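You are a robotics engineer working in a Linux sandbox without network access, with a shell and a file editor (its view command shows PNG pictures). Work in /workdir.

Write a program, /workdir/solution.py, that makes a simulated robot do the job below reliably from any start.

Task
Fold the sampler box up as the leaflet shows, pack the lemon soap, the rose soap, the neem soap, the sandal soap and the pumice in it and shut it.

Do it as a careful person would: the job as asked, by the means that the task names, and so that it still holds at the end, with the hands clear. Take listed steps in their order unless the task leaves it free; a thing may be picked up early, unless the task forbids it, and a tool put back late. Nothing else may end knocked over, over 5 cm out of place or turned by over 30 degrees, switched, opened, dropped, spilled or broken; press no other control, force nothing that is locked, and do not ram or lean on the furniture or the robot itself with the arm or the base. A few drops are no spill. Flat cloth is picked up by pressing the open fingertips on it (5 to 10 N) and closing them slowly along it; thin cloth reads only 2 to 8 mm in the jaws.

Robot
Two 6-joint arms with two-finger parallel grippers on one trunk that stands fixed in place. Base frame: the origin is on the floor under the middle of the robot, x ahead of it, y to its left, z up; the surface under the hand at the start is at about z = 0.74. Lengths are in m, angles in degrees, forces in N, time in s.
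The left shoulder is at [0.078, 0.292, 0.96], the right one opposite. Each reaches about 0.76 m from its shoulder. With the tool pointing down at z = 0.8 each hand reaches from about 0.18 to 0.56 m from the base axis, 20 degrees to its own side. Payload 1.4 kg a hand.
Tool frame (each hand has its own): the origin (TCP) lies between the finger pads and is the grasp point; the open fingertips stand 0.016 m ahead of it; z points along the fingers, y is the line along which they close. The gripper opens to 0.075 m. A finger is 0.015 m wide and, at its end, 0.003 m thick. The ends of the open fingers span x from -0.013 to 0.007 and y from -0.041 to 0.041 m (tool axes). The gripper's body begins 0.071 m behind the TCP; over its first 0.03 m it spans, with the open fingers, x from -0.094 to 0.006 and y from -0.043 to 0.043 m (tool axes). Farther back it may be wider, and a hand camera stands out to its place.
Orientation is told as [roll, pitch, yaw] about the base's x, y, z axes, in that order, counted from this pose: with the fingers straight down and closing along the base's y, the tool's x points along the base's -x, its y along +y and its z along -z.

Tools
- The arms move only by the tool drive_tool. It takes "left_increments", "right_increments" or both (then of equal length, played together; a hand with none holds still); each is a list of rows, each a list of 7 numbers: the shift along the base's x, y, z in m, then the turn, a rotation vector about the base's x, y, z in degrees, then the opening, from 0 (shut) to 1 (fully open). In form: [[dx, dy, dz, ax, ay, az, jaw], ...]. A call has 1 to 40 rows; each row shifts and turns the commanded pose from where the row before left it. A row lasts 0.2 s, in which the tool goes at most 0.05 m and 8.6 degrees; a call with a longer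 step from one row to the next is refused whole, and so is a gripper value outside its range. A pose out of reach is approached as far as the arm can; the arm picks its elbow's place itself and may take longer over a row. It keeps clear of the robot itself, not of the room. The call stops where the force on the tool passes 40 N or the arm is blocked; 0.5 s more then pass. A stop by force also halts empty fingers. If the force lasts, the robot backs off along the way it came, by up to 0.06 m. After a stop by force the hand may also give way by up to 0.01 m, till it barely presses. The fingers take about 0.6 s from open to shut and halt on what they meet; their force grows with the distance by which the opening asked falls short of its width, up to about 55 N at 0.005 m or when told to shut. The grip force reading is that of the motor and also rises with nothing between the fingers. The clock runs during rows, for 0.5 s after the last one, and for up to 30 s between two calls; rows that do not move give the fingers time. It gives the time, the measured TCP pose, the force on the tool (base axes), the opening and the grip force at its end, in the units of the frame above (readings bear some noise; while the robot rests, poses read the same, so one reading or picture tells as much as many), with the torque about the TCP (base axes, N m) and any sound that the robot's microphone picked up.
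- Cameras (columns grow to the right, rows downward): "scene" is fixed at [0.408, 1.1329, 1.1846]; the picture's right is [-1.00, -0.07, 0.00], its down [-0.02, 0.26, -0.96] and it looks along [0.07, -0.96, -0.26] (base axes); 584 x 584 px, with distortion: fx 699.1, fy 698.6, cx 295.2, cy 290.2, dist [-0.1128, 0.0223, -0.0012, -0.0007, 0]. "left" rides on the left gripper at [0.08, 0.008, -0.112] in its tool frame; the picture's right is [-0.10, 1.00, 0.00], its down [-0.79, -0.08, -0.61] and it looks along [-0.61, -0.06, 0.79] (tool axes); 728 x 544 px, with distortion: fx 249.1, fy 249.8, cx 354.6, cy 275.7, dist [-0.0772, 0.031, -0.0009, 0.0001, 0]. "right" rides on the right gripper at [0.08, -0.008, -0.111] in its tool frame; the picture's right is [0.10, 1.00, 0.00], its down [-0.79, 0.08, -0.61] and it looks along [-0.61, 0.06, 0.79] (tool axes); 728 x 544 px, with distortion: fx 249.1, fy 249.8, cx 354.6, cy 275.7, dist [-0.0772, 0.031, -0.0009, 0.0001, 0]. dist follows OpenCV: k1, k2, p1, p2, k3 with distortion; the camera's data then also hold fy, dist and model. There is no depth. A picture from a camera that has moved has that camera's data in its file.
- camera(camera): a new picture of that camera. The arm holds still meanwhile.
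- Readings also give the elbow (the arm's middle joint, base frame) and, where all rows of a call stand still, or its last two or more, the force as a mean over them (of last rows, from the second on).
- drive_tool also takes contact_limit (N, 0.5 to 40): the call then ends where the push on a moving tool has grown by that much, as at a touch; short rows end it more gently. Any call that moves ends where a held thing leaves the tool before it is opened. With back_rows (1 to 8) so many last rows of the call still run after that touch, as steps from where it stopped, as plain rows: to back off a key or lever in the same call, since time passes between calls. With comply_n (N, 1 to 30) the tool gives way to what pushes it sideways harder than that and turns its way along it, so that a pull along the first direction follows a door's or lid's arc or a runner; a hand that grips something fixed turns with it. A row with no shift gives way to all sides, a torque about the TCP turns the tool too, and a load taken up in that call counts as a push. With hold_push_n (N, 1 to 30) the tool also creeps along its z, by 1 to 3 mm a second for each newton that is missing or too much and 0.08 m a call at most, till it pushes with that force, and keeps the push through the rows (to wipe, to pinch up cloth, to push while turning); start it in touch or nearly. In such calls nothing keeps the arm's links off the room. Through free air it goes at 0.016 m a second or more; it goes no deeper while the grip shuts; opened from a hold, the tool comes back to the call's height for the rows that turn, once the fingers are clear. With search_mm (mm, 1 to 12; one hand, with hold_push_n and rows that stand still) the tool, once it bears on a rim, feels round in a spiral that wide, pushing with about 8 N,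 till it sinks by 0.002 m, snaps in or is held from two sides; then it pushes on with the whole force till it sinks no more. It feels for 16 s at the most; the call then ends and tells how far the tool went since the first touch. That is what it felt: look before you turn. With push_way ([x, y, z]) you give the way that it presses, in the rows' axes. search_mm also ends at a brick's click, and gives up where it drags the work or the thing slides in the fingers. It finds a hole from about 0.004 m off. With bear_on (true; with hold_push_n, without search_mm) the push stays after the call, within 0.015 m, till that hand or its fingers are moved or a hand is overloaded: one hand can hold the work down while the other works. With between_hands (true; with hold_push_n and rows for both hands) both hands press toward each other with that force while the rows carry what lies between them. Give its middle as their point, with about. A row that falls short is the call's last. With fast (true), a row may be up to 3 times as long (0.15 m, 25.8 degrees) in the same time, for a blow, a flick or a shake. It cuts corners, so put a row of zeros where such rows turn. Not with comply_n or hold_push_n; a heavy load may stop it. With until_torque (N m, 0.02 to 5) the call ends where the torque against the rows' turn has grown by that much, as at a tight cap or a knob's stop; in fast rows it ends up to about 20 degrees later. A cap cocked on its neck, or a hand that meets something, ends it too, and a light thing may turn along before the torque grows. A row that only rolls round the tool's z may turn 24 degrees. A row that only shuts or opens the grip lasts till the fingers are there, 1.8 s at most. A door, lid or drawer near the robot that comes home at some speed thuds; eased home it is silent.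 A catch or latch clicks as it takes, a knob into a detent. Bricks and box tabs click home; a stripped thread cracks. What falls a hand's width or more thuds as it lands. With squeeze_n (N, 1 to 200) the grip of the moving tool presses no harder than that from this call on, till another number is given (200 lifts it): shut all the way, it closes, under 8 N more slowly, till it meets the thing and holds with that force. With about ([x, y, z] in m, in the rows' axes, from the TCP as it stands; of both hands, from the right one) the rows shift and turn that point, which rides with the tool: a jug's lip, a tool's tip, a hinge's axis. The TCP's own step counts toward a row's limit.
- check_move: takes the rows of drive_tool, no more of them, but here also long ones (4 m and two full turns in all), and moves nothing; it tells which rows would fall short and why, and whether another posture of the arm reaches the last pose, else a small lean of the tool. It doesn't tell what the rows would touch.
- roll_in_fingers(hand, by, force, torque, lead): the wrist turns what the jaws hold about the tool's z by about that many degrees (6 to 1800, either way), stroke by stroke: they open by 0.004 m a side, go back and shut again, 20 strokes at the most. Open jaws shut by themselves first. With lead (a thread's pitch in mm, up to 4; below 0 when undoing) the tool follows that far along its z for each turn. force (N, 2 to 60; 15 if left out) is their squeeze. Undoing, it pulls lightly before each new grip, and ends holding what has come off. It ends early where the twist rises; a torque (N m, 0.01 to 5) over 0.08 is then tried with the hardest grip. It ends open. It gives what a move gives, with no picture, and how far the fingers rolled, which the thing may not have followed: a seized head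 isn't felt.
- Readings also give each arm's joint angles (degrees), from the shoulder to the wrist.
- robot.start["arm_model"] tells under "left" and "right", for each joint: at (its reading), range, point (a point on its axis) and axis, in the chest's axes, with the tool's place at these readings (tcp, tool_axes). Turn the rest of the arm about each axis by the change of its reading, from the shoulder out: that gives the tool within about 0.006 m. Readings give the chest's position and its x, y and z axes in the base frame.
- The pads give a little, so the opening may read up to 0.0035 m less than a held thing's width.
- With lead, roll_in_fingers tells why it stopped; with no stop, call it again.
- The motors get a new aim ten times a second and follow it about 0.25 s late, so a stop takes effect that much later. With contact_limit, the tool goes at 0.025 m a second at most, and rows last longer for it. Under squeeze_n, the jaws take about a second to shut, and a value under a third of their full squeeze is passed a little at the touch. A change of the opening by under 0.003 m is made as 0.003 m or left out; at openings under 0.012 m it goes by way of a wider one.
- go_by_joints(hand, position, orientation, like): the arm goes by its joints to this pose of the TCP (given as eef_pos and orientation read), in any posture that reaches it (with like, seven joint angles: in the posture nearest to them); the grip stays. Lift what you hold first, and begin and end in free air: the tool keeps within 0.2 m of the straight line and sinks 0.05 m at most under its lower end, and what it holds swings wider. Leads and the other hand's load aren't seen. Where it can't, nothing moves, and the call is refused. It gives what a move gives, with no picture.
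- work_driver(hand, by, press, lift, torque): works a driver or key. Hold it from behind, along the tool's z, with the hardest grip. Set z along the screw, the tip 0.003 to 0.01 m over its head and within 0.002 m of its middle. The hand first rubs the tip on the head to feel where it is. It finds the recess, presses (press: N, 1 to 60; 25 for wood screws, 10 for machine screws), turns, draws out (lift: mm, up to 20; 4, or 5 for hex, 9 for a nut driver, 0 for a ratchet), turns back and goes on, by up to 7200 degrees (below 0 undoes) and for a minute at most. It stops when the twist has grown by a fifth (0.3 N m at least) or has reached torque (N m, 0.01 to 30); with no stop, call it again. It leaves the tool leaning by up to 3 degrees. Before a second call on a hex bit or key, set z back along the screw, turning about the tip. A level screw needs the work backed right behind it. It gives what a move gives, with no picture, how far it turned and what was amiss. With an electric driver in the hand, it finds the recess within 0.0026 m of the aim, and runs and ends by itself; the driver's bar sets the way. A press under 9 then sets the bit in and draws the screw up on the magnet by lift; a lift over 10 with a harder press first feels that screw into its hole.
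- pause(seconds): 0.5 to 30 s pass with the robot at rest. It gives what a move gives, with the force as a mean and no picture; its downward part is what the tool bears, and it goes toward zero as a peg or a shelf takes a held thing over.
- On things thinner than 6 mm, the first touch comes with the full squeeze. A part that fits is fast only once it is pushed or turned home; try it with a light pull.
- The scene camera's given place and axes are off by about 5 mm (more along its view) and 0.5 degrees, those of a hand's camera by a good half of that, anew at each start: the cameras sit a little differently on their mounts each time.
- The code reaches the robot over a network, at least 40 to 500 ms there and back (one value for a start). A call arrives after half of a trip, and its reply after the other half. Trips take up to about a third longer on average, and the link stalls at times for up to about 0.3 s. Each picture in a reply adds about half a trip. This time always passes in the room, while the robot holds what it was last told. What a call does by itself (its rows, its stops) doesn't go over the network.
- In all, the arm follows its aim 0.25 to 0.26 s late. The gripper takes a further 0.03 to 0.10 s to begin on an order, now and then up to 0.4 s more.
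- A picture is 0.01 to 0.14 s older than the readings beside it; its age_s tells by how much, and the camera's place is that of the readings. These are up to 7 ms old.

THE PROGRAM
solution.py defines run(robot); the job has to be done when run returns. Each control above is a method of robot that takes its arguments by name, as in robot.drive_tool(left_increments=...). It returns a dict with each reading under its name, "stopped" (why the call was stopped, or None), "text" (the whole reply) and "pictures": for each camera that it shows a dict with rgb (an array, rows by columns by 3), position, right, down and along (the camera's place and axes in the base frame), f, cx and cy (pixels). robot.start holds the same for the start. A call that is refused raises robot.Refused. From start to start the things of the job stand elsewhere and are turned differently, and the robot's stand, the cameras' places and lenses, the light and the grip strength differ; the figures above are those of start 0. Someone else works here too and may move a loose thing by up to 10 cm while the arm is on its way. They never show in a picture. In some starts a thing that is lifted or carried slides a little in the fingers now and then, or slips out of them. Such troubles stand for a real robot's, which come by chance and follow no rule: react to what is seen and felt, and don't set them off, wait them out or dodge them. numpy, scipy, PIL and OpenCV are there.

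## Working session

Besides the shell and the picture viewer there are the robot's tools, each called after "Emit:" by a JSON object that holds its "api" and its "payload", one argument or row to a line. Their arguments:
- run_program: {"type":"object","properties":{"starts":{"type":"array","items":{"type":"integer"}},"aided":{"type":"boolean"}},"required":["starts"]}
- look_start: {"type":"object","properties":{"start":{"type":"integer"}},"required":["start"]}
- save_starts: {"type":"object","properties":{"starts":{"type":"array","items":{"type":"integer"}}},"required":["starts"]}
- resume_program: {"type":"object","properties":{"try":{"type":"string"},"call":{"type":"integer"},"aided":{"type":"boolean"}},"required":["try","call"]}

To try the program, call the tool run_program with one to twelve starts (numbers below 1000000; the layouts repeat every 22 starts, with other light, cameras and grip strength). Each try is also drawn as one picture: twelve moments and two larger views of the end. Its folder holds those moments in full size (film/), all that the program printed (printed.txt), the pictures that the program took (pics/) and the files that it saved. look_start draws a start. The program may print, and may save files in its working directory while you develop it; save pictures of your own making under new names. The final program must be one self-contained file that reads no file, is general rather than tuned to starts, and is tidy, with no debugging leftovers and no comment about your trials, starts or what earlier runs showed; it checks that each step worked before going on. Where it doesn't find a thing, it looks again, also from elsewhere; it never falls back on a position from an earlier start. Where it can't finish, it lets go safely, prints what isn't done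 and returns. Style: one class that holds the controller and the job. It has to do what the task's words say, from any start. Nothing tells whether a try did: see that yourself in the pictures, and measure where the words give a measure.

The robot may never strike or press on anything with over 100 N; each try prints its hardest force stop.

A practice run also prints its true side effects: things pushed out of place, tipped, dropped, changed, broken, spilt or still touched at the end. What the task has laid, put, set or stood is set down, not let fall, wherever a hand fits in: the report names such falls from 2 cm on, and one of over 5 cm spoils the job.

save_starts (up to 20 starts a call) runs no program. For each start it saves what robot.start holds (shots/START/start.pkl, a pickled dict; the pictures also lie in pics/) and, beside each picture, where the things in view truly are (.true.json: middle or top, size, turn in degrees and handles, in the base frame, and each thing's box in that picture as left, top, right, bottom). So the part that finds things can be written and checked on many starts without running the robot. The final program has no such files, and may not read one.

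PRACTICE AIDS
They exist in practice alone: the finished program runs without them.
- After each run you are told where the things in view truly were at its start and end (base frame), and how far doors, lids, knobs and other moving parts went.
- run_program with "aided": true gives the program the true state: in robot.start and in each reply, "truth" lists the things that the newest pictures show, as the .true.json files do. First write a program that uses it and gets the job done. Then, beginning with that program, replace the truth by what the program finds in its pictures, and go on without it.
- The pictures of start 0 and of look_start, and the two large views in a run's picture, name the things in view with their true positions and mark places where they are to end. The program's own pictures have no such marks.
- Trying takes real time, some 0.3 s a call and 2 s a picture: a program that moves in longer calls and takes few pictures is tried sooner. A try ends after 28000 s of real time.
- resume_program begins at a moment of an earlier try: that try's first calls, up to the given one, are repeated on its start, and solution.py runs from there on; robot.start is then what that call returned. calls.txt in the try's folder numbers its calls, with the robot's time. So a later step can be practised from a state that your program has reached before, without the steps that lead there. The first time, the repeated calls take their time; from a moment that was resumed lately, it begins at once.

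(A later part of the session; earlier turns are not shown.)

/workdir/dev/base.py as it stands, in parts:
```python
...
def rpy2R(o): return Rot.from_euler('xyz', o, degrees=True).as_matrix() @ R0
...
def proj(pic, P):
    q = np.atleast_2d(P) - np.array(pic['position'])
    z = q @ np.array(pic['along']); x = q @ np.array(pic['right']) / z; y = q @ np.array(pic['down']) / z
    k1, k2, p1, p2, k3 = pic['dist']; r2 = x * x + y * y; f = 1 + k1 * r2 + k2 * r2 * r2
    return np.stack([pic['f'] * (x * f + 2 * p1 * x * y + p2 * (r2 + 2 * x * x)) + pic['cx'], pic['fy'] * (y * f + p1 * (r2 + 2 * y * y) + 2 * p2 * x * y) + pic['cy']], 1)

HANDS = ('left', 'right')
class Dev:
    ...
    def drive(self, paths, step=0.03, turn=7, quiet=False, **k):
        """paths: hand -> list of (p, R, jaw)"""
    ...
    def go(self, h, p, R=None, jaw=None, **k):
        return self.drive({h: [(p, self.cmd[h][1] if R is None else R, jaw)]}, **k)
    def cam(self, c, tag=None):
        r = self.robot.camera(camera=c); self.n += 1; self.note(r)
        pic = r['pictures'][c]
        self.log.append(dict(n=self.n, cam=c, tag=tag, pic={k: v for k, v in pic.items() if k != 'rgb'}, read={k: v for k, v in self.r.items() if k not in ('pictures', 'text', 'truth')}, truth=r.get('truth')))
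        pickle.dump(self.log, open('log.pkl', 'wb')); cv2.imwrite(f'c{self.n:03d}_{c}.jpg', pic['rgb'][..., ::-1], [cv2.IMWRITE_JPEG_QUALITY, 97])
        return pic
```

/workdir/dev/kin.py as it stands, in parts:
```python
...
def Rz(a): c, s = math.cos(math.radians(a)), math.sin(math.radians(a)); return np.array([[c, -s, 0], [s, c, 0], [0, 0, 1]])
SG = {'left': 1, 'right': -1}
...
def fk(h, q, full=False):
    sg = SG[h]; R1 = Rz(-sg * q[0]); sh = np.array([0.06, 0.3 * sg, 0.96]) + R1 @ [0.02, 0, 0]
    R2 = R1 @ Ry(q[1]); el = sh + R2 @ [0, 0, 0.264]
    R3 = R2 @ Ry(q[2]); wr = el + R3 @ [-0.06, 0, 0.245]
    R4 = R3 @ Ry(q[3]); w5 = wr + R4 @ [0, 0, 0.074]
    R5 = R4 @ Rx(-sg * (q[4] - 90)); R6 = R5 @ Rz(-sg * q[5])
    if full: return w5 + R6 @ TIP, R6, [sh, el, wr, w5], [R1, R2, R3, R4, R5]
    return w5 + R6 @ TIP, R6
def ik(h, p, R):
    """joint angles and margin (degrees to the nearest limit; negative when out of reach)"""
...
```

View /workdir/v/a.png

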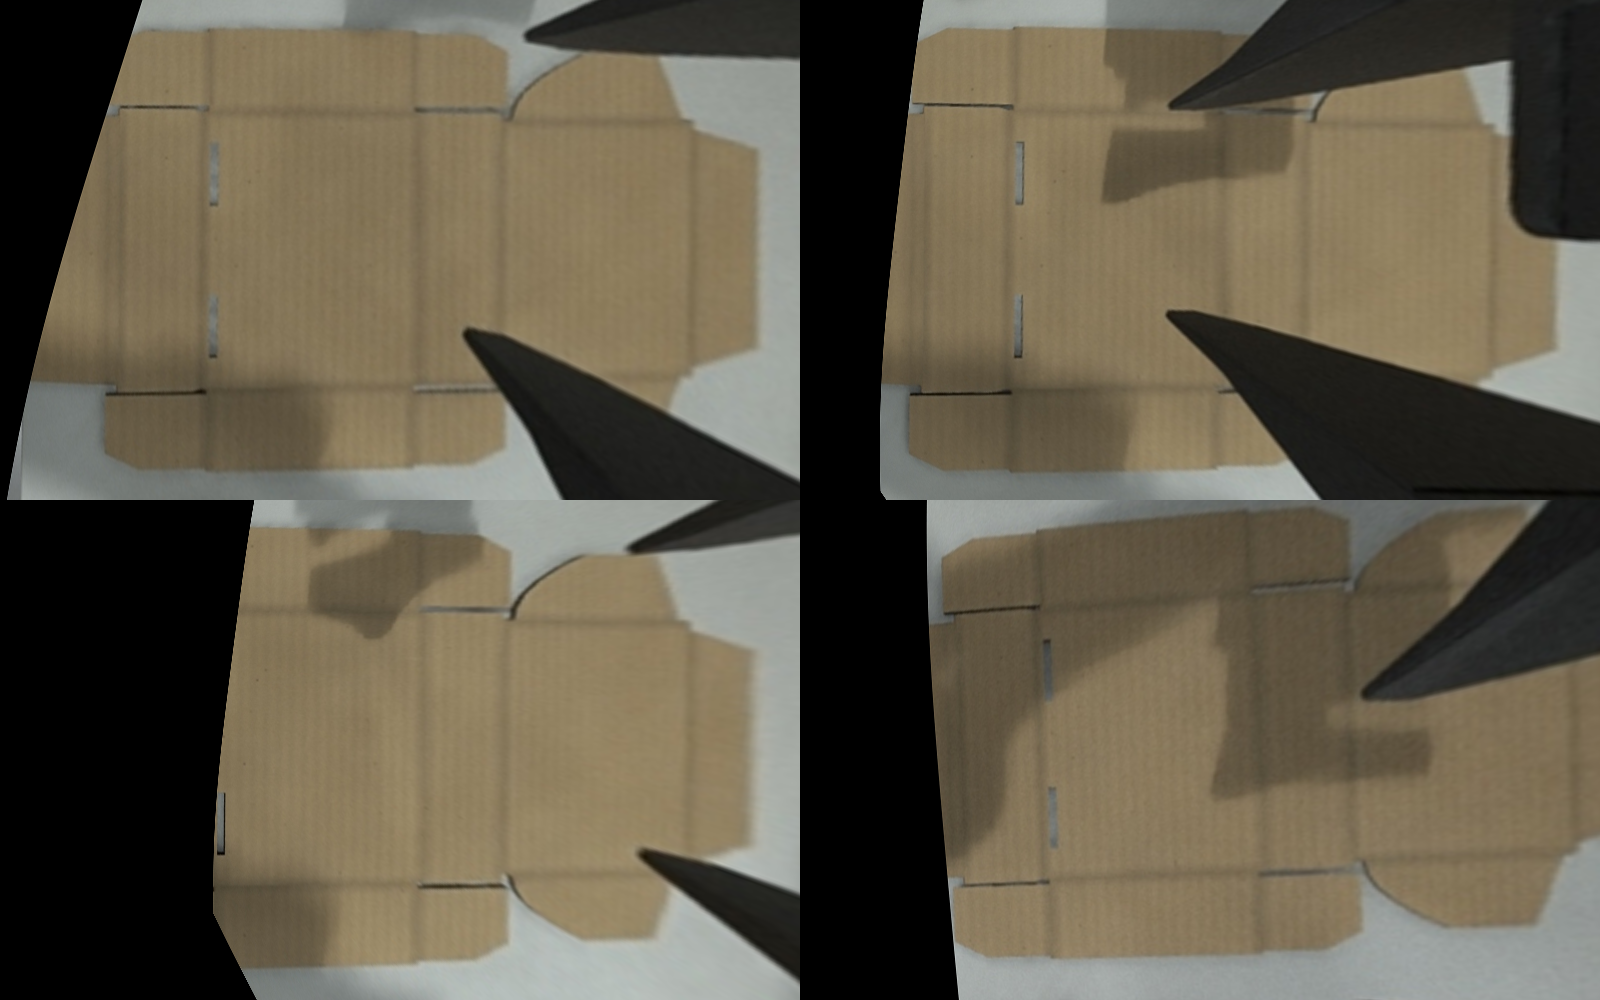

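```bash
cd /workdir; cat > dev/flat.py <<'E'
from scipy.optimize import least_squares
# half outline (mm), front to back, v>0
HALF = np.array([[-166,0],[-166,28],[-169,29],[-169,62],[-166,63],[-166,79],[-113.6,79],[-113.6,83],[-62,83],[-62,85.5],[-119.5,85.5],[-119.5,119],[-100,129],[-61,129],[-61,130.5],[61,130.5],[61,128],[97,128],[116,118],[116,85.5],[62,85.5],[62,82],[114,82],[114,77],[119,77],[123,88],[132,98],[146,107],[163,114],[208,114],[221,77],[232.9,77],[232.9,72],[272.5,60],[272.5,0]],float)
def outline(H): return np.vstack([H[1:-1], (H[1:-1]*[1,-1])[::-1]])/1000
def chroma(rgb):
    f=cv2.GaussianBlur(rgb.astype(np.float32),(0,0),0.6)
    return (f[...,0]-f[...,2])/(f.sum(2)+30), f.mean(2)
def campose(pic,x):
    q=dict(pic); R=Rot.from_rotvec(x[3:]).as_matrix()
    for k in ('right','down','along'): q[k]=R@np.array(pic[k])
    q['position']=np.array(pic['position'])+x[:3]; return q
def samples(H,step=0.003):
    O=outline(H); out=[]
    for i in range(len(O)):
        a,b=O[i],O[(i+1)%len(O)]; L=np.linalg.norm(b-a)
        if L<0.008: continue
        t=(b-a)/L; n=np.array([-t[1],t[0]])
        for s in np.linspace(0.002,L-0.002,max(2,int(L/step))):
            p=a+t*s
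            if 0.080<abs(p[1])<0.0865 and abs(p[0])<0.1165 and abs(t[0])>0.9: continue
            out.append([*p,*t,*n,i])
    return np.array(out)
def measure(pic,C,I,S,Rb,pb,rng):
    P=np.c_[S[:,:2],np.zeros(len(S))]@Rb.T+pb; T=np.c_[S[:,2:4],np.zeros(len(S))]@Rb.T; N=np.c_[S[:,4:6],np.zeros(len(S))]@Rb.T
    face=((pic['position']-P)*N).sum(1)>0
    P[:,2]=np.where(face,0.740,0.743)
    d=P-pic['position']; ok=(d@pic['along'])/np.linalg.norm(d,axis=1)>0.45
    uv=proj(pic,P); t=proj(pic,P+T*1e-4)-uv; t/=np.linalg.norm(t,axis=1)[:,None]; n=np.c_[-t[:,1],t[:,0]]
    n*=np.sign(((proj(pic,P+N*1e-4)-uv)*n).sum(1))[:,None]
    s=np.arange(-rng-3,rng+3.01,0.5); X=(uv[:,None]+s[None,:,None]*n[:,None]).astype(np.float32)
    c=cv2.remap(C,X[...,0],X[...,1],cv2.INTER_LINEAR,borderValue=np.nan); i=cv2.remap(I,X[...,0],X[...,1],cv2.INTER_LINEAR,borderValue=np.nan)
    g=c[:,:-4]-c[:,4:]; g=np.nan_to_num(g); g[:,:4]=0; g[:,-4:]=0; k=g.argmax(1); r=np.arange(len(S))
    w=np.clip(g-0.5*g.max(1)[:,None],0,None)*(abs(np.arange(g.shape[1])[None]-k[:,None])<=4); off=(w*s[2:-2]).sum(1)/(w.sum(1)+1e-9)
    ok&=(g[r,k]>0.04)&(i[r,np.clip(k+8,0,len(s)-1)]>60)&np.isfinite(c).all(1)
    return P[ok],n[ok],(uv+off[:,None]*n)[ok],ok,face
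def fitcam(pic,rgb,H,Rb,pb,x=None):
    C,I=chroma(rgb); S=samples(H); x=np.zeros(6) if x is None else x
    for rng in (30,20,12,7,4,3):
        P,n,m,ok,face=measure(campose(pic,x),C,I,S,Rb,pb,rng)
        f=lambda x: np.r_[((proj(campose(pic,x),P)-m)*n).sum(1),x[:3]/0.02,x[3:]/0.1]
        res=least_squares(f,x,loss='cauchy',f_scale=max(0.5,rng/8),x_scale=[1e-3]*3+[5e-3]*3); x=res.x
    return x,res.fun[:-6],S[ok],face[ok],P,n,m
E
cat > /tmp/a.py <<'E'
for f in ('base','kin','flat'): exec(open(f'/workdir/dev/{f}.py').read())
d='/workdir/runs/005_start22'
L=[l for l in pickle.load(open(d+'/log.pkl','rb')) if l['tag']=='blank']
Rb=Rz(0.7); pb=np.array([0.4303,-0.0012,0.7415])
acc=0;wt=0
a=np.arange(-190,290,0.3)/1000; b=np.arange(150,-5,-0.3)/1000
A,B=np.meshgrid(a,b)
for l in L:
    im=cv2.imread(f"{d}/c{l['n']:03d}_{l['cam']}.jpg"); pic=l['pic']
    x,r,S,face,P,n,m=fitcam(pic,im[...,::-1],HALF,Rb,pb)
    h=l['cam']; p=np.array(l['read'][h+'_eef_pos']); dR=Rot.from_rotvec(x[3:]).as_matrix()
    dt=pic['position']+x[:3]+dR@(p-pic['position'])-p
    print(l['n'],h[0],p,'dtcp',np.round(dt*1000,1),'rot',np.round(np.degrees(x[3:]),1),len(r),'%.2f'%np.median(abs(r)))
    q=campose(pic,x)
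    for sg in (1,-1):
        Pw=pb+np.stack([A.ravel(),sg*B.ravel(),0*A.ravel()+0.0015],1)@Rb.T
        uv=proj(q,Pw).reshape(A.shape+(2,)).astype(np.float32)
        o=cv2.remap(im,uv[...,0],uv[...,1],cv2.INTER_CUBIC).astype(np.float32)
        dd=Pw-q['position']; w=((dd@q['along'])/np.linalg.norm(dd,axis=1)>0.5).reshape(A.shape)*cv2.erode((o.mean(2)>62).astype(np.uint8),np.ones((9,9)))/(np.linalg.norm(dd,axis=1).reshape(A.shape)**4)
        if np.median(abs(r))<0.7: acc=acc+o*w[...,None]; wt=wt+w
o=(acc/(wt[...,None]+1e-9)).astype(np.uint8); o2=o.copy()
cv2.polylines(o2,[np.int32(np.c_[(HALF[:,0]+190)/0.3,(150-HALF[:,1])/0.3]*16)],False,(0,0,255),1,cv2.LINE_AA,4)
cv2.imwrite('/workdir/v/a.png',np.vstack([o,o2]))
E
python3 /tmp/a.py
```

```text
21 l [0.4221 0.0866 0.9487] dtcp [ 1.5  1.6 -4.7] rot [-0.7 -1.6  0.3] 377 0.26
23 l [0.4234 0.0869 0.9481] dtcp [ 1.   1.4 -5. ] rot [-0.8 -1.6  0.2] 376 0.26
25 l [0.4269 0.0857 0.9467] dtcp [ 0.8 -0.1 -4.5] rot [-0.7 -1.5  0. ] 375 0.25
27 l [0.4439 0.072  0.9204] dtcp [ 1.7  0.3 -4.6] rot [-0.6 -1.4  0.1] 304 0.24
29 l [0.4195 0.0299 0.8315] dtcp [ 1.6 -0.2 -3.6] rot [-0.3 -1.4  0.2] 220 0.21
31 l [0.3944 0.0137 0.8479] dtcp [ 3.6 -1.4 -5. ] rot [-0.2 -1.4  0.2] 191 0.20
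33 l [0.3977 0.0118 0.8487] dtcp [ 4.  -2.8 -4.9] rot [ 0.4 -1.1  0.2] 241 0.30
35 l [0.399  0.0095 0.8471] dtcp [ 4.4 -1.7 -5.4] rot [ 0.  -1.   0.3] 254 0.31
37 l [0.43   0.0505 0.8193] dtcp [ 0.8 -1.5 -2.3] rot [ 0.9 -1.3  0.1] 208 0.24
39 l [0.4299 0.1204 0.8009] dtcp [ 0.1 -1.  -4.9] rot [ 0.1 -1.7 -0.1] 251 0.22
41 l [0.4294 0.0528 0.8209] dtcp [-0.1 -1.7 -6.2] rot [-0.6 -1.4 -0. ] 199 0.29
43 l [0.4494 0.0534 0.8491] dtcp [-3.9 -2.4 -0.6] rot [ 0.  -1.5  0.3] 269 0.23
45 l [0.4496 0.0533 0.8803] dtcp [ 0.3  0.5 -3.6] rot [-0.8 -1.3 -0.2] 288 0.45
47 l [0.449  0.0536 0.8783] dtcp [-1.5  1.2 -4.6] rot [-0.5 -1.8 -0.2] 282 0.27
49 l [0.4484 0.0547 0.9319] dtcp [ 3.4  0.  -4.2] rot [-0.2 -0.7  0.2] 304 0.39
52 r [ 0.4455 -0.0864  0.951 ] dtcp [-1.1 -8.6 -3.6] rot [ 0.4  5.  -2. ] 336 0.30
54 r [ 0.4454 -0.0863  0.951 ] dtcp [-0.5 -8.  -3. ] rot [ 0.2  5.1 -2. ] 338 0.31
56 r [ 0.4491 -0.0856  0.9482] dtcp [-1.1 -6.5 -2.4] rot [ 0.   5.1 -2. ] 336 0.31
58 r [ 0.4561 -0.0765  0.9283] dtcp [-2.1 -8.7 -2.9] rot [ 0.1  5.3 -2.2] 322 0.29
60 r [ 0.403  -0.0397  0.8308] dtcp [  3.3 -11.5   0.8] rot [-0.9  5.  -2.6] 210 0.32
62 r [ 0.4065 -0.0065  0.8403] dtcp [-3.5 -9.4  1.7] rot [-1.1  5.1 -2.5] 192 0.24
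64 r [ 0.409  -0.0044  0.8408] dtcp [-4.5 -9.4  0.7] rot [-1.3  5.1 -2.4] 193 0.19
66 r [ 0.4092 -0.0029  0.8407] dtcp [-3.5 -8.4  1.4] rot [-2.   5.6 -2.5] 225 0.38
68 r [ 0.4122 -0.0642  0.8248] dtcp [  1.5 -10.4   0.3] rot [ 0.2  5.9 -2. ] 213 0.27
70 r [ 0.4307 -0.1197  0.8022] dtcp [ 3.4 -5.6  2.4] rot [ 1.4  6.  -1.4] 258 0.20
72 r [ 0.4451 -0.0399  0.8144] dtcp [-9.9 -6.9 -2.2] rot [-0.8  4.8 -2. ] 185 0.30
74 r [ 0.433  -0.0626  0.8541] dtcp [ -1.6 -12.2 -10. ] rot [-0.6  4.9 -1.5] 261 0.31
76 r [ 0.4518 -0.0495  0.8814] dtcp [ 1.6 -9.2 -3.1] rot [-0.1  4.5 -2.1] 271 0.26
78 r [ 0.4502 -0.0495  0.88  ] dtcp [  3.7 -10.6  -5.6] rot [-0.3  4.4 -2.3] 249 0.24
80 r [ 0.4702 -0.0402  0.9223] dtcp [-4.1 -9.1 -5.5] rot [ 0.7  5.2 -1.9] 297 0.37
```

View /workdir/v/a.png

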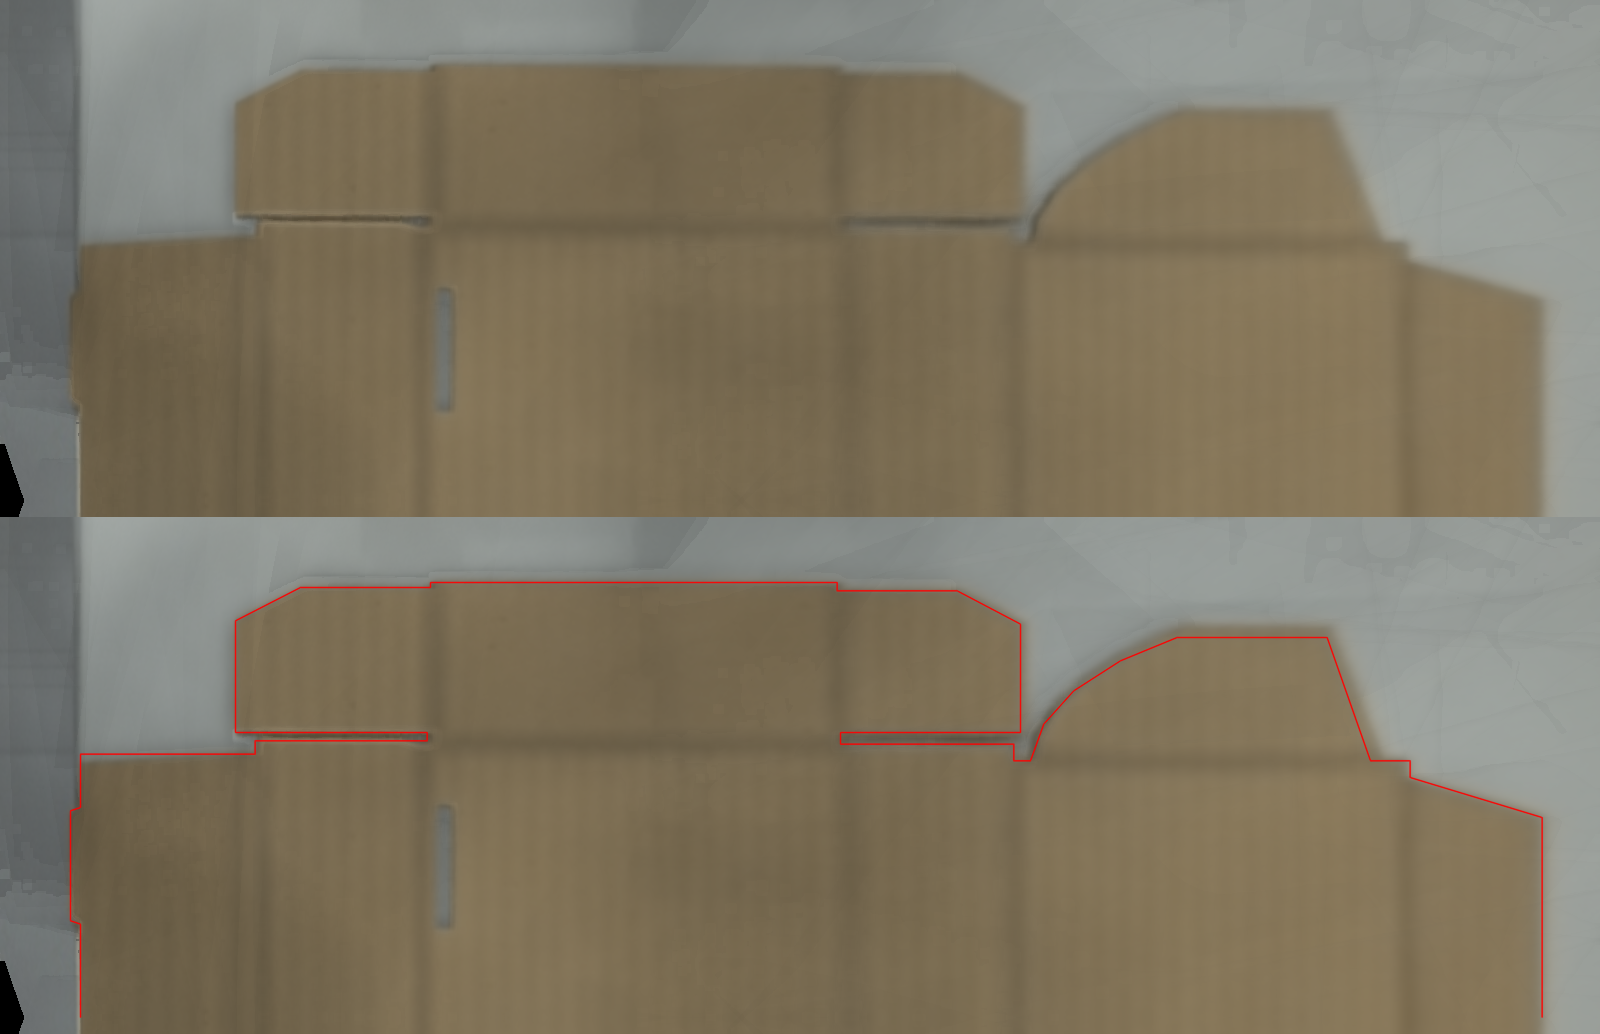

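```bash
cd /workdir; python3 - <<'E'
s=open('dev/flat.py').read()
a=s.index('HALF ='); b=s.index('\n',a)
s=s[:a]+"HALF = np.array([[-166,0],[-166,28],[-169,29],[-169,62],[-166,63],[-166,76.5],[-120.2,79.3],[-113.6,79.3],[-113.6,83],[-62,83],[-62,85.5],[-119.5,85.5],[-119.5,119],[-100,129],[-61,129],[-61,130.5],[61,130.5],[61,128],[97.5,128],[117,118],[117,85.5],[62,85.5],[62,82],[114,82],[114,77],[119,77],[122,87],[129,96],[139,104],[151,111],[164,117.3],[210,117.3],[225,77],[232.9,77],[232.9,71.5],[273,60],[273,0]],float)"+s[b:]
open('dev/flat.py','w').write(s)
E
cat > /tmp/a.py <<'E'
for f in ('base','kin','flat'): exec(open(f'/workdir/dev/{f}.py').read())
d='/workdir/runs/005_start22'
L=[l for l in pickle.load(open(d+'/log.pkl','rb')) if l['tag']=='blank']
Rb=Rz(0.7); pb=np.array([0.4303,-0.0012,0.7415])
import collections
E=collections.defaultdict(list); M=[]
nO=len(outline(HALF))
for l in L:
    im=cv2.imread(f"{d}/c{l['n']:03d}_{l['cam']}.jpg"); pic=l['pic']
    x,r,S,face,P,n,m=fitcam(pic,im[...,::-1],HALF,Rb,pb)
    q=campose(pic,x); N=np.c_[S[:,4:6],0*r]@Rb.T
    g=((proj(q,P+N*0.001)-proj(q,P))*n).sum(1)
    for s,ri,gi,f in zip(S,r,g,face):
        i=int(s[6]); i=i if i<nO//2 else nO-2-i
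        E[i].append((-ri/gi,gi,f))
    k=abs(r)<1.2
    M.append((l,x,P[k],n[k],m[k]))
pickle.dump(M,open('/tmp/M.pkl','wb'))
O=outline(HALF)*1000
for i in sorted(E):
    e=np.array(E[i]); print(O[i],O[(i+1)%nO],len(e),'face %.2f back %.2f'%tuple(np.median(e[e[:,2]==f,0]) if (e[:,2]==f).any() else np.nan for f in (1,0)))
E
python3 /tmp/a.py
cat > /tmp/b.py <<'E'
for f in ('base','kin','flat'): exec(open(f'/workdir/dev/{f}.py').read())
M=pickle.load(open('/tmp/M.pkl','rb'))
for h in HANDS:
    MM=[m for m in M if m[0]['cam']==h]
    l=MM[0][0]; p,R=np.array(l['read'][h+'_eef_pos']),rpy2R(l['read'][h+'_orientation'])
    for l,x,P,n,m in MM:
        p,R=np.array(l['read'][h+'_eef_pos']),rpy2R(l['read'][h+'_orientation']); pic=l['pic']
        dR=Rot.from_rotvec(x[3:]).as_matrix(); pt=pic['position']+x[:3]+dR@(p-pic['position'])
        q0=ik(h,p,R)[0]; q1=ik(h,pt,dR@R)[0]
        print(h[0],np.round(q0),np.round(q1-q0,2),np.round((pt-p)*1000,1))
E
python3 /tmp/b.py
```

```text
[-166.  -28.] [-166.   28.] 77 face nan back -0.01
[-169.   29.] [-169.   62.] 115 face nan back 0.13
[-166.   63.] [-166.    76.5] 58 face nan back 0.31
[-166.    76.5] [-120.2   79.3] 440 face -0.30 back -0.32
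[-62.   85.5] [-119.5   85.5] 42 face -0.22 back -0.21
[-119.5   85.5] [-119.5  119. ] 423 face nan back 0.05
[-119.5  119. ] [-100.  129.] 310 face -0.44 back -0.05
[-100.  129.] [-61. 129.] 636 face -0.21 back -0.15
[-61.  130.5] [ 61.  130.5] 2124 face 0.15 back -0.03
[ 61. 128.] [ 97.5 128. ] 536 face 0.47 back 0.37
[ 97.5 128. ] [117. 118.] 285 face nan back 0.43
[117. 118.] [117.   85.5] 354 face nan back 0.08
[119.  77.] [122.  87.] 79 face -1.54 back nan
[122.  87.] [129.  96.] 108 face -1.28 back nan
[129.  96.] [139. 104.] 144 face -0.78 back -1.75
[139. 104.] [151. 111.] 140 face -0.51 back -0.39
[151. 111.] [164.  117.3] 135 face -0.43 back -0.27
[164.  117.3] [210.  117.3] 466 face 0.20 back 0.20
[210.  117.3] [225.  77.] 458 face nan back 0.04
[232.9  71.5] [273.  60.] 379 face 0.02 back 0.11
[273.  60.] [273. -60.] 672 face nan back -0.41
l [29. 47. 45. 87. 90. 14.] [-0.11 -2.35  4.79 -4.03  0.31  0.18] [ 1.8  0.9 -3.9]
l [29. 48. 45. 87. 90. 14.] [-0.06 -2.5   5.09 -4.21  0.27  0.14] [ 1.4  0.5 -4. ]
l [29. 49. 43. 88. 90. 14.] [ 0.08 -2.5   5.11 -4.2   0.26  0.14] [ 0.9 -0.5 -3.9]
l [29. 56. 35. 88. 90. 18.] [ 0.09 -2.95  6.21 -4.72  0.38  0.23] [ 1.1 -0.3 -4. ]
l [34. 54. 59. 66. 90. 34.] [ 0.17 -0.96  2.35 -2.63  0.67  0.38] [ 1.6 -0.6 -3.4]
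l [35. 66. 35. 88. 83. 34.] [ 0.06 -0.72  2.08 -2.62  0.61  0.37] [ 3.7 -1.4 -5. ]
l [36. 67. 34. 88. 84. 29.] [ 0.5   0.34 -0.06 -1.25  1.22  0.74] [ 3.1 -3.3 -4.6]
l [36. 68. 32. 87. 85. 24.] [ 0.45  0.27  0.13 -1.39  1.22  0.72] [ 3.3 -3.1 -4.7]
l [22. 45. 85. 38. 63. 25.] [ 0.43 -0.62  1.49 -2.14  1.16  0.34] [ 0.5 -0.9 -3. ]
l [ 9. 45. 96. 30. 46. 12.] [ 0.2  -0.64  2.14 -3.33  0.44  0.23] [-0.4 -0.6 -4.3]
l [ 36.  71.  31.  88. 104.  37.] [ 0.37 -3.35  7.55 -5.68  0.47  0.53] [-0.4 -1.9 -5.9]
l [ 35.  31.  97.  25. 104.  31.] [ 0.97 -1.1   2.38 -2.37  1.37  0.66] [-4.  -2.3 -0.6]
l [27. 46. 62. 69. 89. 72.] [ 0.63 -1.71  3.35 -2.97  0.76  0.6 ] [-2.  -2.3 -2.1]
l [ 27.  40.  74.  64.  91. 107.] [ 0.3  -1.96  4.3  -4.14  0.61  0.19] [-1.7  0.2 -4.1]
l [28. 54. 36. 87. 89. 45.] [ 0.58 -3.04  5.99 -4.21  1.03  0.89] [-1.3 -1.7 -2.6]
r [26. 46. 46. 83. 90. 26.] [-1.82  4.96 -7.57  6.89 -2.36  0.35] [-1.4 -8.2 -3. ]
r [26. 46. 46. 83. 90. 26.] [-1.84  4.88 -7.43  6.8  -2.37  0.31] [-1.3 -8.4 -3. ]
r [26. 47. 44. 83. 90. 26.] [-1.74  4.49 -6.7   6.41 -2.42  0.4 ] [-2.5 -8.  -3.4]
r [27. 52. 41. 83. 90. 27.] [-1.76  4.39 -6.71  6.65 -2.39  0.5 ] [-3.9 -9.2 -3.1]
r [34. 56. 58. 71. 90. 34.] [-2.32  4.89 -8.01  7.75 -1.96  0.11] [  3.2 -11.7   0.8]
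r [35. 65. 38. 83. 84. 34.] [ -1.53   6.21 -10.96   9.56  -2.03   0.64] [-3.4 -9.3  1.8]
r [36. 66. 36. 82. 85. 30.] [ -1.44   6.66 -11.76   9.97  -2.01   0.74] [-4.4 -9.3  0.7]
r [37. 66. 35. 82. 86. 24.] [ -0.91  11.36 -21.46  15.5   -1.15   1.33] [-4.6 -7.1  1.9]
r [22. 45. 84. 46. 63. 22.] [-2.14  3.84 -5.6   7.28 -2.14 -0.  ] [  1.6 -10.3   0.7]
r [ 9. 45. 96. 30. 45. 12.] [-1.52  3.82 -6.24  8.12 -2.18  0.13] [ 3.4 -5.8  2.8]
r [ 36.  71.  32.  82. 104.  37.] [-0.83  4.86 -8.28  7.9  -2.12  1.18] [-10.2  -6.9  -1.9]
r [ 36.  32.  93.  35. 108.  33.] [-2.02  2.41 -2.37  4.19 -2.29  0.19] [ -2.4 -12.3 -10. ]
r [27. 50. 56. 74. 90. 72.] [-1.64  4.67 -7.3   6.77 -1.71  0.54] [ 1.6 -8.3 -2.8]
r [ 28.  43.  69.  69.  90. 107.] [-1.8   4.22 -5.95  5.9  -1.49  0.58] [ 3.8 -9.6 -5.3]
r [28. 55. 37. 83. 90. 58.] [-1.07  4.95 -7.97  7.41 -2.07  1.09] [-5.9 -5.9 -4.2]
```

```bash
cd /workdir; cat > /tmp/b.py <<'E'
for f in ('base','kin','flat'): exec(open(f'/workdir/dev/{f}.py').read())
M=pickle.load(open('/tmp/M.pkl','rb'))
def torq(h,q):
    p,R,(sh,el,wr,w5),(R1,R2,R3,R4,R5)=fk(h,q,True)
    ms=[(1.0,(sh+el)/2),(1.0,(el+wr)/2),(0.45,(wr+w5)/2),(0.4,w5),(0.55,w5+R@[0.0,0,0.08])]
    ax=[R1[:,1],R1[:,1],R1[:,1],-SG[h]*R4[:,0]]; pts=[sh,el,wr,w5]; first=[0,1,2,3]
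    return np.r_[0,[sum(m*np.cross(c-o,[0,0,-9.8])@a for m,c in ms[f:]) for a,o,f in zip(ax,pts,first)],0]
for use in ['q','qc','qcg','qcb','qcbg','qcgs','qcbgs']:
  for h in HANDS:
    MM=[m for m in M if m[0]['cam']==h]
    D=[]; qp=None
    for l,x,P,n,m in MM:
        p,R=np.array(l['read'][h+'_eef_pos']),rpy2R(l['read'][h+'_orientation']); pic=l['pic']
        Rc=np.stack([pic['right'],pic['down'],pic['along']],1)
        q0=ik(h,p,R)[0]; s=np.zeros(6) if qp is None else np.tanh((q0-qp)/0.7); qp=q0
        D.append((q0,R.T@(pic['position']-p),R.T@Rc,pic,P[::2],n[::2],m[::2],torq(h,q0),x,s,p))
    def model(z,d):
        q0,tc,Rc,pic,P,n,m,tq,x,s,_=d
        p,R=fk(h,q0+z[:6]+z[18:24]*tq+z[24:30]*s); Rb=Rot.from_rotvec(np.radians(z[15:18])).as_matrix(); b=np.array([0.06,0.3*SG[h],0.9])
        p=b+z[12:15]/1000+Rb@(p-b); R=Rb@R
        C=R@Rot.from_rotvec(np.radians(z[9:12])).as_matrix()@Rc
        q=dict(pic); q['position']=p+R@(tc+z[6:9]/1000); q['right'],q['down'],q['along']=C.T
        return p,R,q
    sig=np.r_[[5]*6,([3]*3+[0.4]*3) if 'c' in use else [1e-3]*6,([10]*3+[3]*3) if 'b' in use else [1e-3]*6,[0.5 if 'g' in use else 1e-4]*6,[0.3 if 's' in use else 1e-4]*6]
    f=lambda z: np.concatenate([((proj(model(z*sig,d)[2],d[4])-d[6])*d[5]).sum(1) for d in D]+[z*3])
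    res=least_squares(f,np.zeros(30)); z=res.x*sig
    E=[]
    for d in D:
        p,R,q=model(z,d); t=campose(d[3],d[8]); 
        Ct=np.stack([t['right'],t['down'],t['along']],1); Cm=np.stack([q['right'],q['down'],q['along']],1)
        pt=t['position']+Ct@Cm.T@(p-q['position']); E.append(np.r_[(pt-p)*1000,Rot.from_matrix(Ct@Cm.T).as_rotvec(degrees=True)])
    print(use,h,'rms px %.2f'%res.fun[:-30].std(),'tcp resid',np.round(np.std(E,0),2)); print('    ',*[np.round(z[i:i+6],2) for i,k in zip(range(0,30,6),'qcbgs') if k in use])
E
python3 /tmp/b.py
```

```text
q left rms px 1.13 tcp resid [1.99 1.29 0.77 0.4  0.12 0.12]
     [ 0.07 -0.12  0.94 -1.8   0.41 -0.01]
q right rms px 2.85 tcp resid [3.38 2.23 1.45 0.46 0.36 0.13]
     [-1.7   1.35 -1.2   3.41 -2.21  0.75]
qc left rms px 1.10 tcp resid [1.95 1.32 0.79 0.39 0.14 0.13]
     [ 0.06  0.01  0.79 -1.77  0.32  0.08] [ 0.72  0.51 -0.23 -0.05 -0.09  0.02]
qc right rms px 2.61 tcp resid [3.28 2.24 1.5  0.47 0.32 0.12]
     [-1.79  1.65 -1.14  3.37 -1.67  0.65] [-0.84  2.92 -3.7  -0.26  0.49 -0.08]
qcg left rms px 0.96 tcp resid [1.69 1.32 0.84 0.37 0.15 0.14]
     [ 0.12 -1.68  0.32 -1.7   0.34  0.18] [ 0.98  1.03  1.56  0.01 -0.18 -0.01] [ 0.    0.13  0.14  0.71  1.27 -0.  ]
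qcg right rms px 2.42 tcp resid [3.05 2.18 0.77 0.46 0.34 0.12]
     [-1.46  4.52 -5.35  3.54 -1.15  0.86] [-1.77  0.09 -4.91 -0.88  0.73  0.04] [ 0.   -0.23  0.81 -0.92 -1.2  -0.  ]
qcb left rms px 0.85 tcp resid [1.4  1.44 0.75 0.41 0.2  0.12]
     [-0.06  1.81  0.13 -1.18  0.33  0.06] [-1.04 -0.06 -4.3  -0.24  0.08  0.02] [-2.27 -2.49 -9.91 -0.86 -2.03  0.02]
qcb right rms px 1.94 tcp resid [3.27 1.92 1.19 0.57 0.12 0.2 ]
     [ 0.54 -4.27  0.94  4.64 -2.89  2.99] [ 3.21  2.5   1.58 -0.22 -0.09 -0.07] [ 23.72 -17.45  -8.31  -2.17   2.38   0.2 ]
qcbg left rms px 0.76 tcp resid [1.36 1.27 0.77 0.34 0.18 0.15]
     [ 0.02 -2.77  1.99 -1.14  0.24  0.16] [ 1.26  0.27 -2.16 -0.15 -0.29 -0.  ] [  2.97  -2.73 -12.54  -0.5   -1.05  -0.01] [ 0.    0.21 -0.06  0.24  0.89 -0.  ]
qcbg right rms px 1.71 tcp resid [2.9  2.06 1.27 0.64 0.46 0.28]
     [ 1.49 -1.49 -5.28  4.06 -2.71  4.17] [ 1.83 -0.68  2.93 -0.49 -0.04  0.07] [ 22.37 -26.49   4.56  -2.62   2.91   0.54] [-0.   -0.11  0.95  1.8  -0.46  0.  ]
qcgs left rms px 0.75 tcp resid [1.54 1.37 0.87 0.38 0.19 0.12]
     [ 0.13 -1.71  0.47 -1.97  0.32  0.2 ] [ 1.56  0.36 -0.07 -0.11 -0.28  0.01] [-0.    0.14  0.16  0.81  1.36  0.  ] [-0.15 -0.04 -0.03  0.05 -0.01 -0.01]
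qcgs right rms px 2.33 tcp resid [2.9  2.16 0.99 0.49 0.37 0.15]
     [-1.47  3.76 -5.05  3.99 -1.21  0.82] [-1.4  -0.62 -4.05 -0.85  0.76  0.06] [-0.   -0.13  0.57 -0.58 -1.95  0.  ] [-0.01 -0.13 -0.03 -0.13 -0.21  0.09]
qcbgs left rms px 0.60 tcp resid [1.24 1.2  0.8  0.35 0.18 0.14]
     [-0.26 -1.83  0.91 -1.62  0.61 -0.25] [ 1.23  0.32 -3.6  -0.12 -0.27 -0.01] [-1.78 -5.   -8.08 -0.71 -0.7   0.09] [0.   0.19 0.07 0.39 0.76 0.  ] [-0.15 -0.09 -0.09 -0.01 -0.   -0.03]
qcbgs right rms px 1.64 tcp resid [2.77 1.91 1.16 0.58 0.39 0.25]
     [ 1.18 -1.75 -3.1   4.21 -2.76  3.76] [ 2.62 -1.1   3.55 -0.44 -0.06  0.07] [ 23.71 -21.96   2.81  -2.24   2.15   0.42] [-0.   -0.05  0.57  1.59 -0.6   0.  ] [ 0.15 -0.02 -0.03 -0.04 -0.1   0.1 ]
```

```bash
cd /workdir; cat > dev/e3.py <<'E'
def jpath(h, a, b):
    qa, qb = ik(h, *a)[0], ik(h, *b)[0]; n = int(max(1, np.abs(qb - qa).max() / 6))
    return [(*fk(h, qa + (qb - qa) * (i + 1) / n), None) for i in range(n)]
def run(robot):
    D = Dev(robot); import sys; sys.stdout = open('log.txt', 'w', buffering=1)
    rng = np.random.default_rng(0)
    b = D.truth['sampler box']; c = np.array(b['centre'])
    D.go('left', [0.3, 0.38, 0.98], rpy2R([0, 0, 0]))
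    h = 'right'
    p0, R0_ = c + [0.0, -0.02, 0.09], rpy2R([0, -10, 10])
    q0 = ik(h, p0, R0_)[0]
    for j in range(6):
        for s in (1, -1):
            q = q0.copy(); q[j] += 4 * s
            D.drive({h: jpath(h, D.cmd[h], fk(h, q)) + [(p0, R0_, None)]}); D.cam(h, 'play')
    for h in ('right', 'left'):
        sg = SG[h]
        for i in range(45 if h == 'right' else 30):
            while True:
                p = c + rng.uniform([-0.1, -0.12, 0.04], [0.14, 0.12, 0.16]); R = Rot.from_rotvec(rng.normal(size=3) * [0.45, 0.45, 0]).as_matrix() @ rpy2R([0, 0, rng.uniform(-90, 90)])
                if ik(h, p, R)[1] < 5 or R[2, 2] > -0.6 or (p + R @ [0.09, 0, -0.11])[2] < 0.82 or (p + R @ [0.09, 0, -0.11])[0] < 0.22: continue
                cp = p + R @ [0.08, 0, -0.11]; al = R @ [-0.4, 0, 0.92]; d = (c + [0.03, 0, 0] - cp); d /= np.linalg.norm(d)
                path = jpath(h, D.cmd[h], (p, R))
                if d @ al > 0.8 and min(min(w[0][2], (w[0] + w[1] @ [-0.09, 0, -0.06])[2]) for w in path) > 0.78: break
            D.drive({h: path}); D.cam(h, 'blank')
        D.drive({h: jpath(h, D.cmd[h], ([0.3, sg * 0.38, 0.98], rpy2R([0, 0, 0])))})
E
cat dev/base.py dev/kin.py dev/e3.py > solution.py
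```

```text
(no output)
```

Emit:
{"api": "run_program", "payload": {
  "starts": [20],
  "aided": true
}}

```text
start 20: the program ran to its end; ended at 304 s after 179 calls; force stops 0; side effects: none; picture: runs/008_start20/film.png
truly, at the start (base frame, m): sampler box middle [0.349, -0.086, 0.741], turned -91.0 degrees; lemon soap middle [0.315, 0.197, 0.749], turned 10.0 degrees; sampler box inside top [0.35, -0.086, 0.743], turned -91.0 degrees; rose soap middle [0.394, -0.285, 0.749], turned 177.0 degrees; neem soap middle [0.589, 0.128, 0.749], turned 51.0 degrees; sandal soap middle [0.283, -0.295, 0.749], turned -59.0 degrees; pumice middle [0.36, 0.101, 0.749], turned -167.0 degrees; sampler box right side middle [0.347, -0.192, 0.741], turned to -0.0 degrees (shut 90.0, open 0.0); sampler box left front ear middle [0.26, 0.022, 0.741], turned to -0.0 degrees (shut 90.0, open 0.0); sampler box left side middle [0.35, 0.021, 0.741], turned to -0.0 degrees (shut 90.0, open 0.0); sampler box right front ear middle [0.257, -0.19, 0.741], turned to -0.0 degrees (shut 90.0, open 0.0); sampler box right back ear middle [0.436, -0.193, 0.741], turned to 0.0 degrees (shut 90.0, open 0.0); sampler box front wall middle [0.259, -0.084, 0.741], turned to -0.0 degrees (shut 90.0, open 0.0); sampler box back wall middle [0.438, -0.087, 0.741], turned to -0.0 degrees (shut 90.0, open 0.0); sampler box wall top middle [0.232, -0.084, 0.741], turned to -0.0 degrees (shut 90.0, open 0.0); sampler box inner wall middle [0.204, -0.083, 0.741], turned to 0.0 degrees (shut 90.0, open 0.0)
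truly, at the end (base frame, m): sampler box middle [0.349, -0.086, 0.741], turned -91.0 degrees; lemon soap middle [0.315, 0.197, 0.749], turned 10.0 degrees; sampler box inside top [0.35, -0.086, 0.743], turned -91.0 degrees; rose soap middle [0.394, -0.285, 0.749], turned 177.0 degrees; neem soap middle [0.589, 0.128, 0.749], turned 51.0 degrees; sandal soap middle [0.283, -0.295, 0.749], turned -59.0 degrees; pumice middle [0.36, 0.101, 0.749], turned -167.0 degrees; red tray middle [0.302, -0.53, 0.754], turned -90.0 degrees; bristle head middle [0.465, -0.475, 0.758], turned -90.0 degrees; sampler box right front ear middle [0.257, -0.19, 0.741], turned to -0.0 degrees (shut 90.0, open 0.0); sampler box right side middle [0.347, -0.192, 0.741], turned to -0.0 degrees (shut 90.0, open 0.0); drain grid middle [0.535, -0.395, 0.748], turned -90.0 degrees; sampler box right back ear middle [0.436, -0.193, 0.741], turned to 0.0 degrees (shut 90.0, open 0.0); drip dish middle [0.475, -0.58, 0.756], turned -90.0 degrees; soap chamber middle [0.555, -0.49, 0.759], turned -90.0 degrees; sampler box front wall middle [0.259, -0.084, 0.741], turned to -0.0 degrees (shut 90.0, open 0.0)
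truly, parts that move: sampler box right side turns from 90 (shut) to 0 (open) degrees: -0 at the start, -0 to -0 on the way, -0 at the end; sampler box left front ear turns from 90 (shut) to 0 (open) degrees: -0 at the start, -0 to -0 on the way, -0 at the end; sampler box left side turns from 90 (shut) to 0 (open) degrees: -0 at the start, -0 to -0 on the way, -0 at the end; sampler box right front ear turns from 90 (shut) to 0 (open) degrees: -0 at the start, -0 to -0 on the way, -0 at the end; sampler box right back ear turns from 90 (shut) to 0 (open) degrees: 0 at the start, 0 to 0 on the way, 0 at the end; sampler box front wall turns from 90 (shut) to 0 (open) degrees: -0 at the start, -0 to -0 on the way, -0 at the end; sampler box back wall turns from 90 (shut) to 0 (open) degrees: -0 at the start, -0 to -0 on the way, -0 at the end; sampler box wall top turns from 90 (shut) to 0 (open) degrees: -0 at the start, -0 to -0 on the way, -0 at the end
```

```bash
cd /workdir; cat > dev/calfit.py <<'E'
for f in ('base','kin','flat'): exec(open(f'/workdir/dev/{f}.py').read())
import sys,glob
d=sys.argv[1]
L=pickle.load(open(d+'/log.pkl','rb'))
b=[t for t in L[0]['truth'] if t['name']=='sampler box'][0]
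Rb=Rz(b['yaw']+90); pb=np.array(b['centre'][:2]+[0.7415]); M=[]; last={}
for l in L:
    im=cv2.imread(f"{d}/c{l['n']:03d}_{l['cam']}.jpg"); pic=l['pic']; h=l['cam']
    p,R=np.array(l['read'][h+'_eef_pos']),rpy2R(l['read'][h+'_orientation'])
    x0=None
    if h in last:
        w,dt=last[h]; x0=np.r_[p+dt+Rot.from_rotvec(w).as_matrix()@(pic['position']-p)-pic['position'],w]
    x,r,S,face,P,n,m=fitcam(pic,im[...,::-1],HALF,Rb,pb,x0)
    dR=Rot.from_rotvec(x[3:]).as_matrix(); dt=pic['position']+x[:3]+dR@(p-pic['position'])-p
    good=np.median(abs(r))<0.35 and len(r)>120
    if l['tag']=='play' or not good: print(l['n'],h[0],p,'dtcp',np.round(dt*1000,1),'rot',np.round(np.degrees(x[3:]),2),len(r),'%.2f'%np.median(abs(r)))
    k=abs(r)<1.2
    if good: M.append((l,x,P[k],n[k],m[k])); last[h]=(x[3:],dt)
pickle.dump(M,open(d+'/M.pkl','wb'))
E
d=$(ls -d runs/*start20|tail -1); grep -c reach $d/log.txt; python3 dev/calfit.py $d
```

```text
0
3 r [ 0.3491 -0.1056  0.8299] dtcp [-4.   1.4  1.2] rot [ 3.22 -2.48 -2.32] 251 0.20
5 r [ 0.3495 -0.106   0.8303] dtcp [-3.5  1.   1.2] rot [ 3.23 -2.44 -2.43] 248 0.26
7 r [ 0.3497 -0.106   0.83  ] dtcp [-3.5  1.   1.1] rot [ 3.12 -2.35 -2.48] 250 0.23
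9 r [ 0.3491 -0.1055  0.8302] dtcp [-3.5  0.8  1.1] rot [ 3.22 -2.46 -2.52] 247 0.24
11 r [ 0.3478 -0.106   0.8294] dtcp [-3.3  1.   1.1] rot [ 3.16 -2.37 -2.51] 251 0.22
13 r [ 0.3501 -0.1059  0.8307] dtcp [-3.9  1.8  1.2] rot [ 3.19 -2.4  -2.44] 254 0.26
15 r [ 0.349  -0.1056  0.8304] dtcp [-3.4  0.6  1.1] rot [ 3.26 -2.42 -2.53] 248 0.24
17 r [ 0.3501 -0.1071  0.8298] dtcp [-4.2  1.6  1.2] rot [ 3.22 -2.48 -2.3 ] 247 0.22
19 r [ 0.3494 -0.1064  0.8307] dtcp [-3.3  0.7  1.1] rot [ 3.05 -2.47 -2.57] 247 0.24
21 r [ 0.3495 -0.1061  0.8313] dtcp [-3.8  1.9  1.1] rot [ 3.15 -2.36 -2.38] 250 0.22
23 r [ 0.3493 -0.106   0.8313] dtcp [-3.5  1.1  1.3] rot [ 3.26 -2.46 -2.42] 249 0.19
25 r [ 0.3487 -0.1057  0.83  ] dtcp [-3.2  0.9  1.2] rot [ 3.16 -2.37 -2.46] 250 0.24
85 r [ 0.4056 -0.1463  0.8921] dtcp [-2.1 -1.6  2.9] rot [ 1.34 -2.45 -2.21] 365 0.36
101 r [ 0.3756 -0.0937  0.806 ] dtcp [-2.6  0.  -5. ] rot [ 1.78 -3.17 -2.78] 237 0.36
140 l [ 0.3181 -0.081   0.8866] dtcp [  9.9   7.  -12.6] rot [5.98 5.05 3.  ] 304 0.36
```

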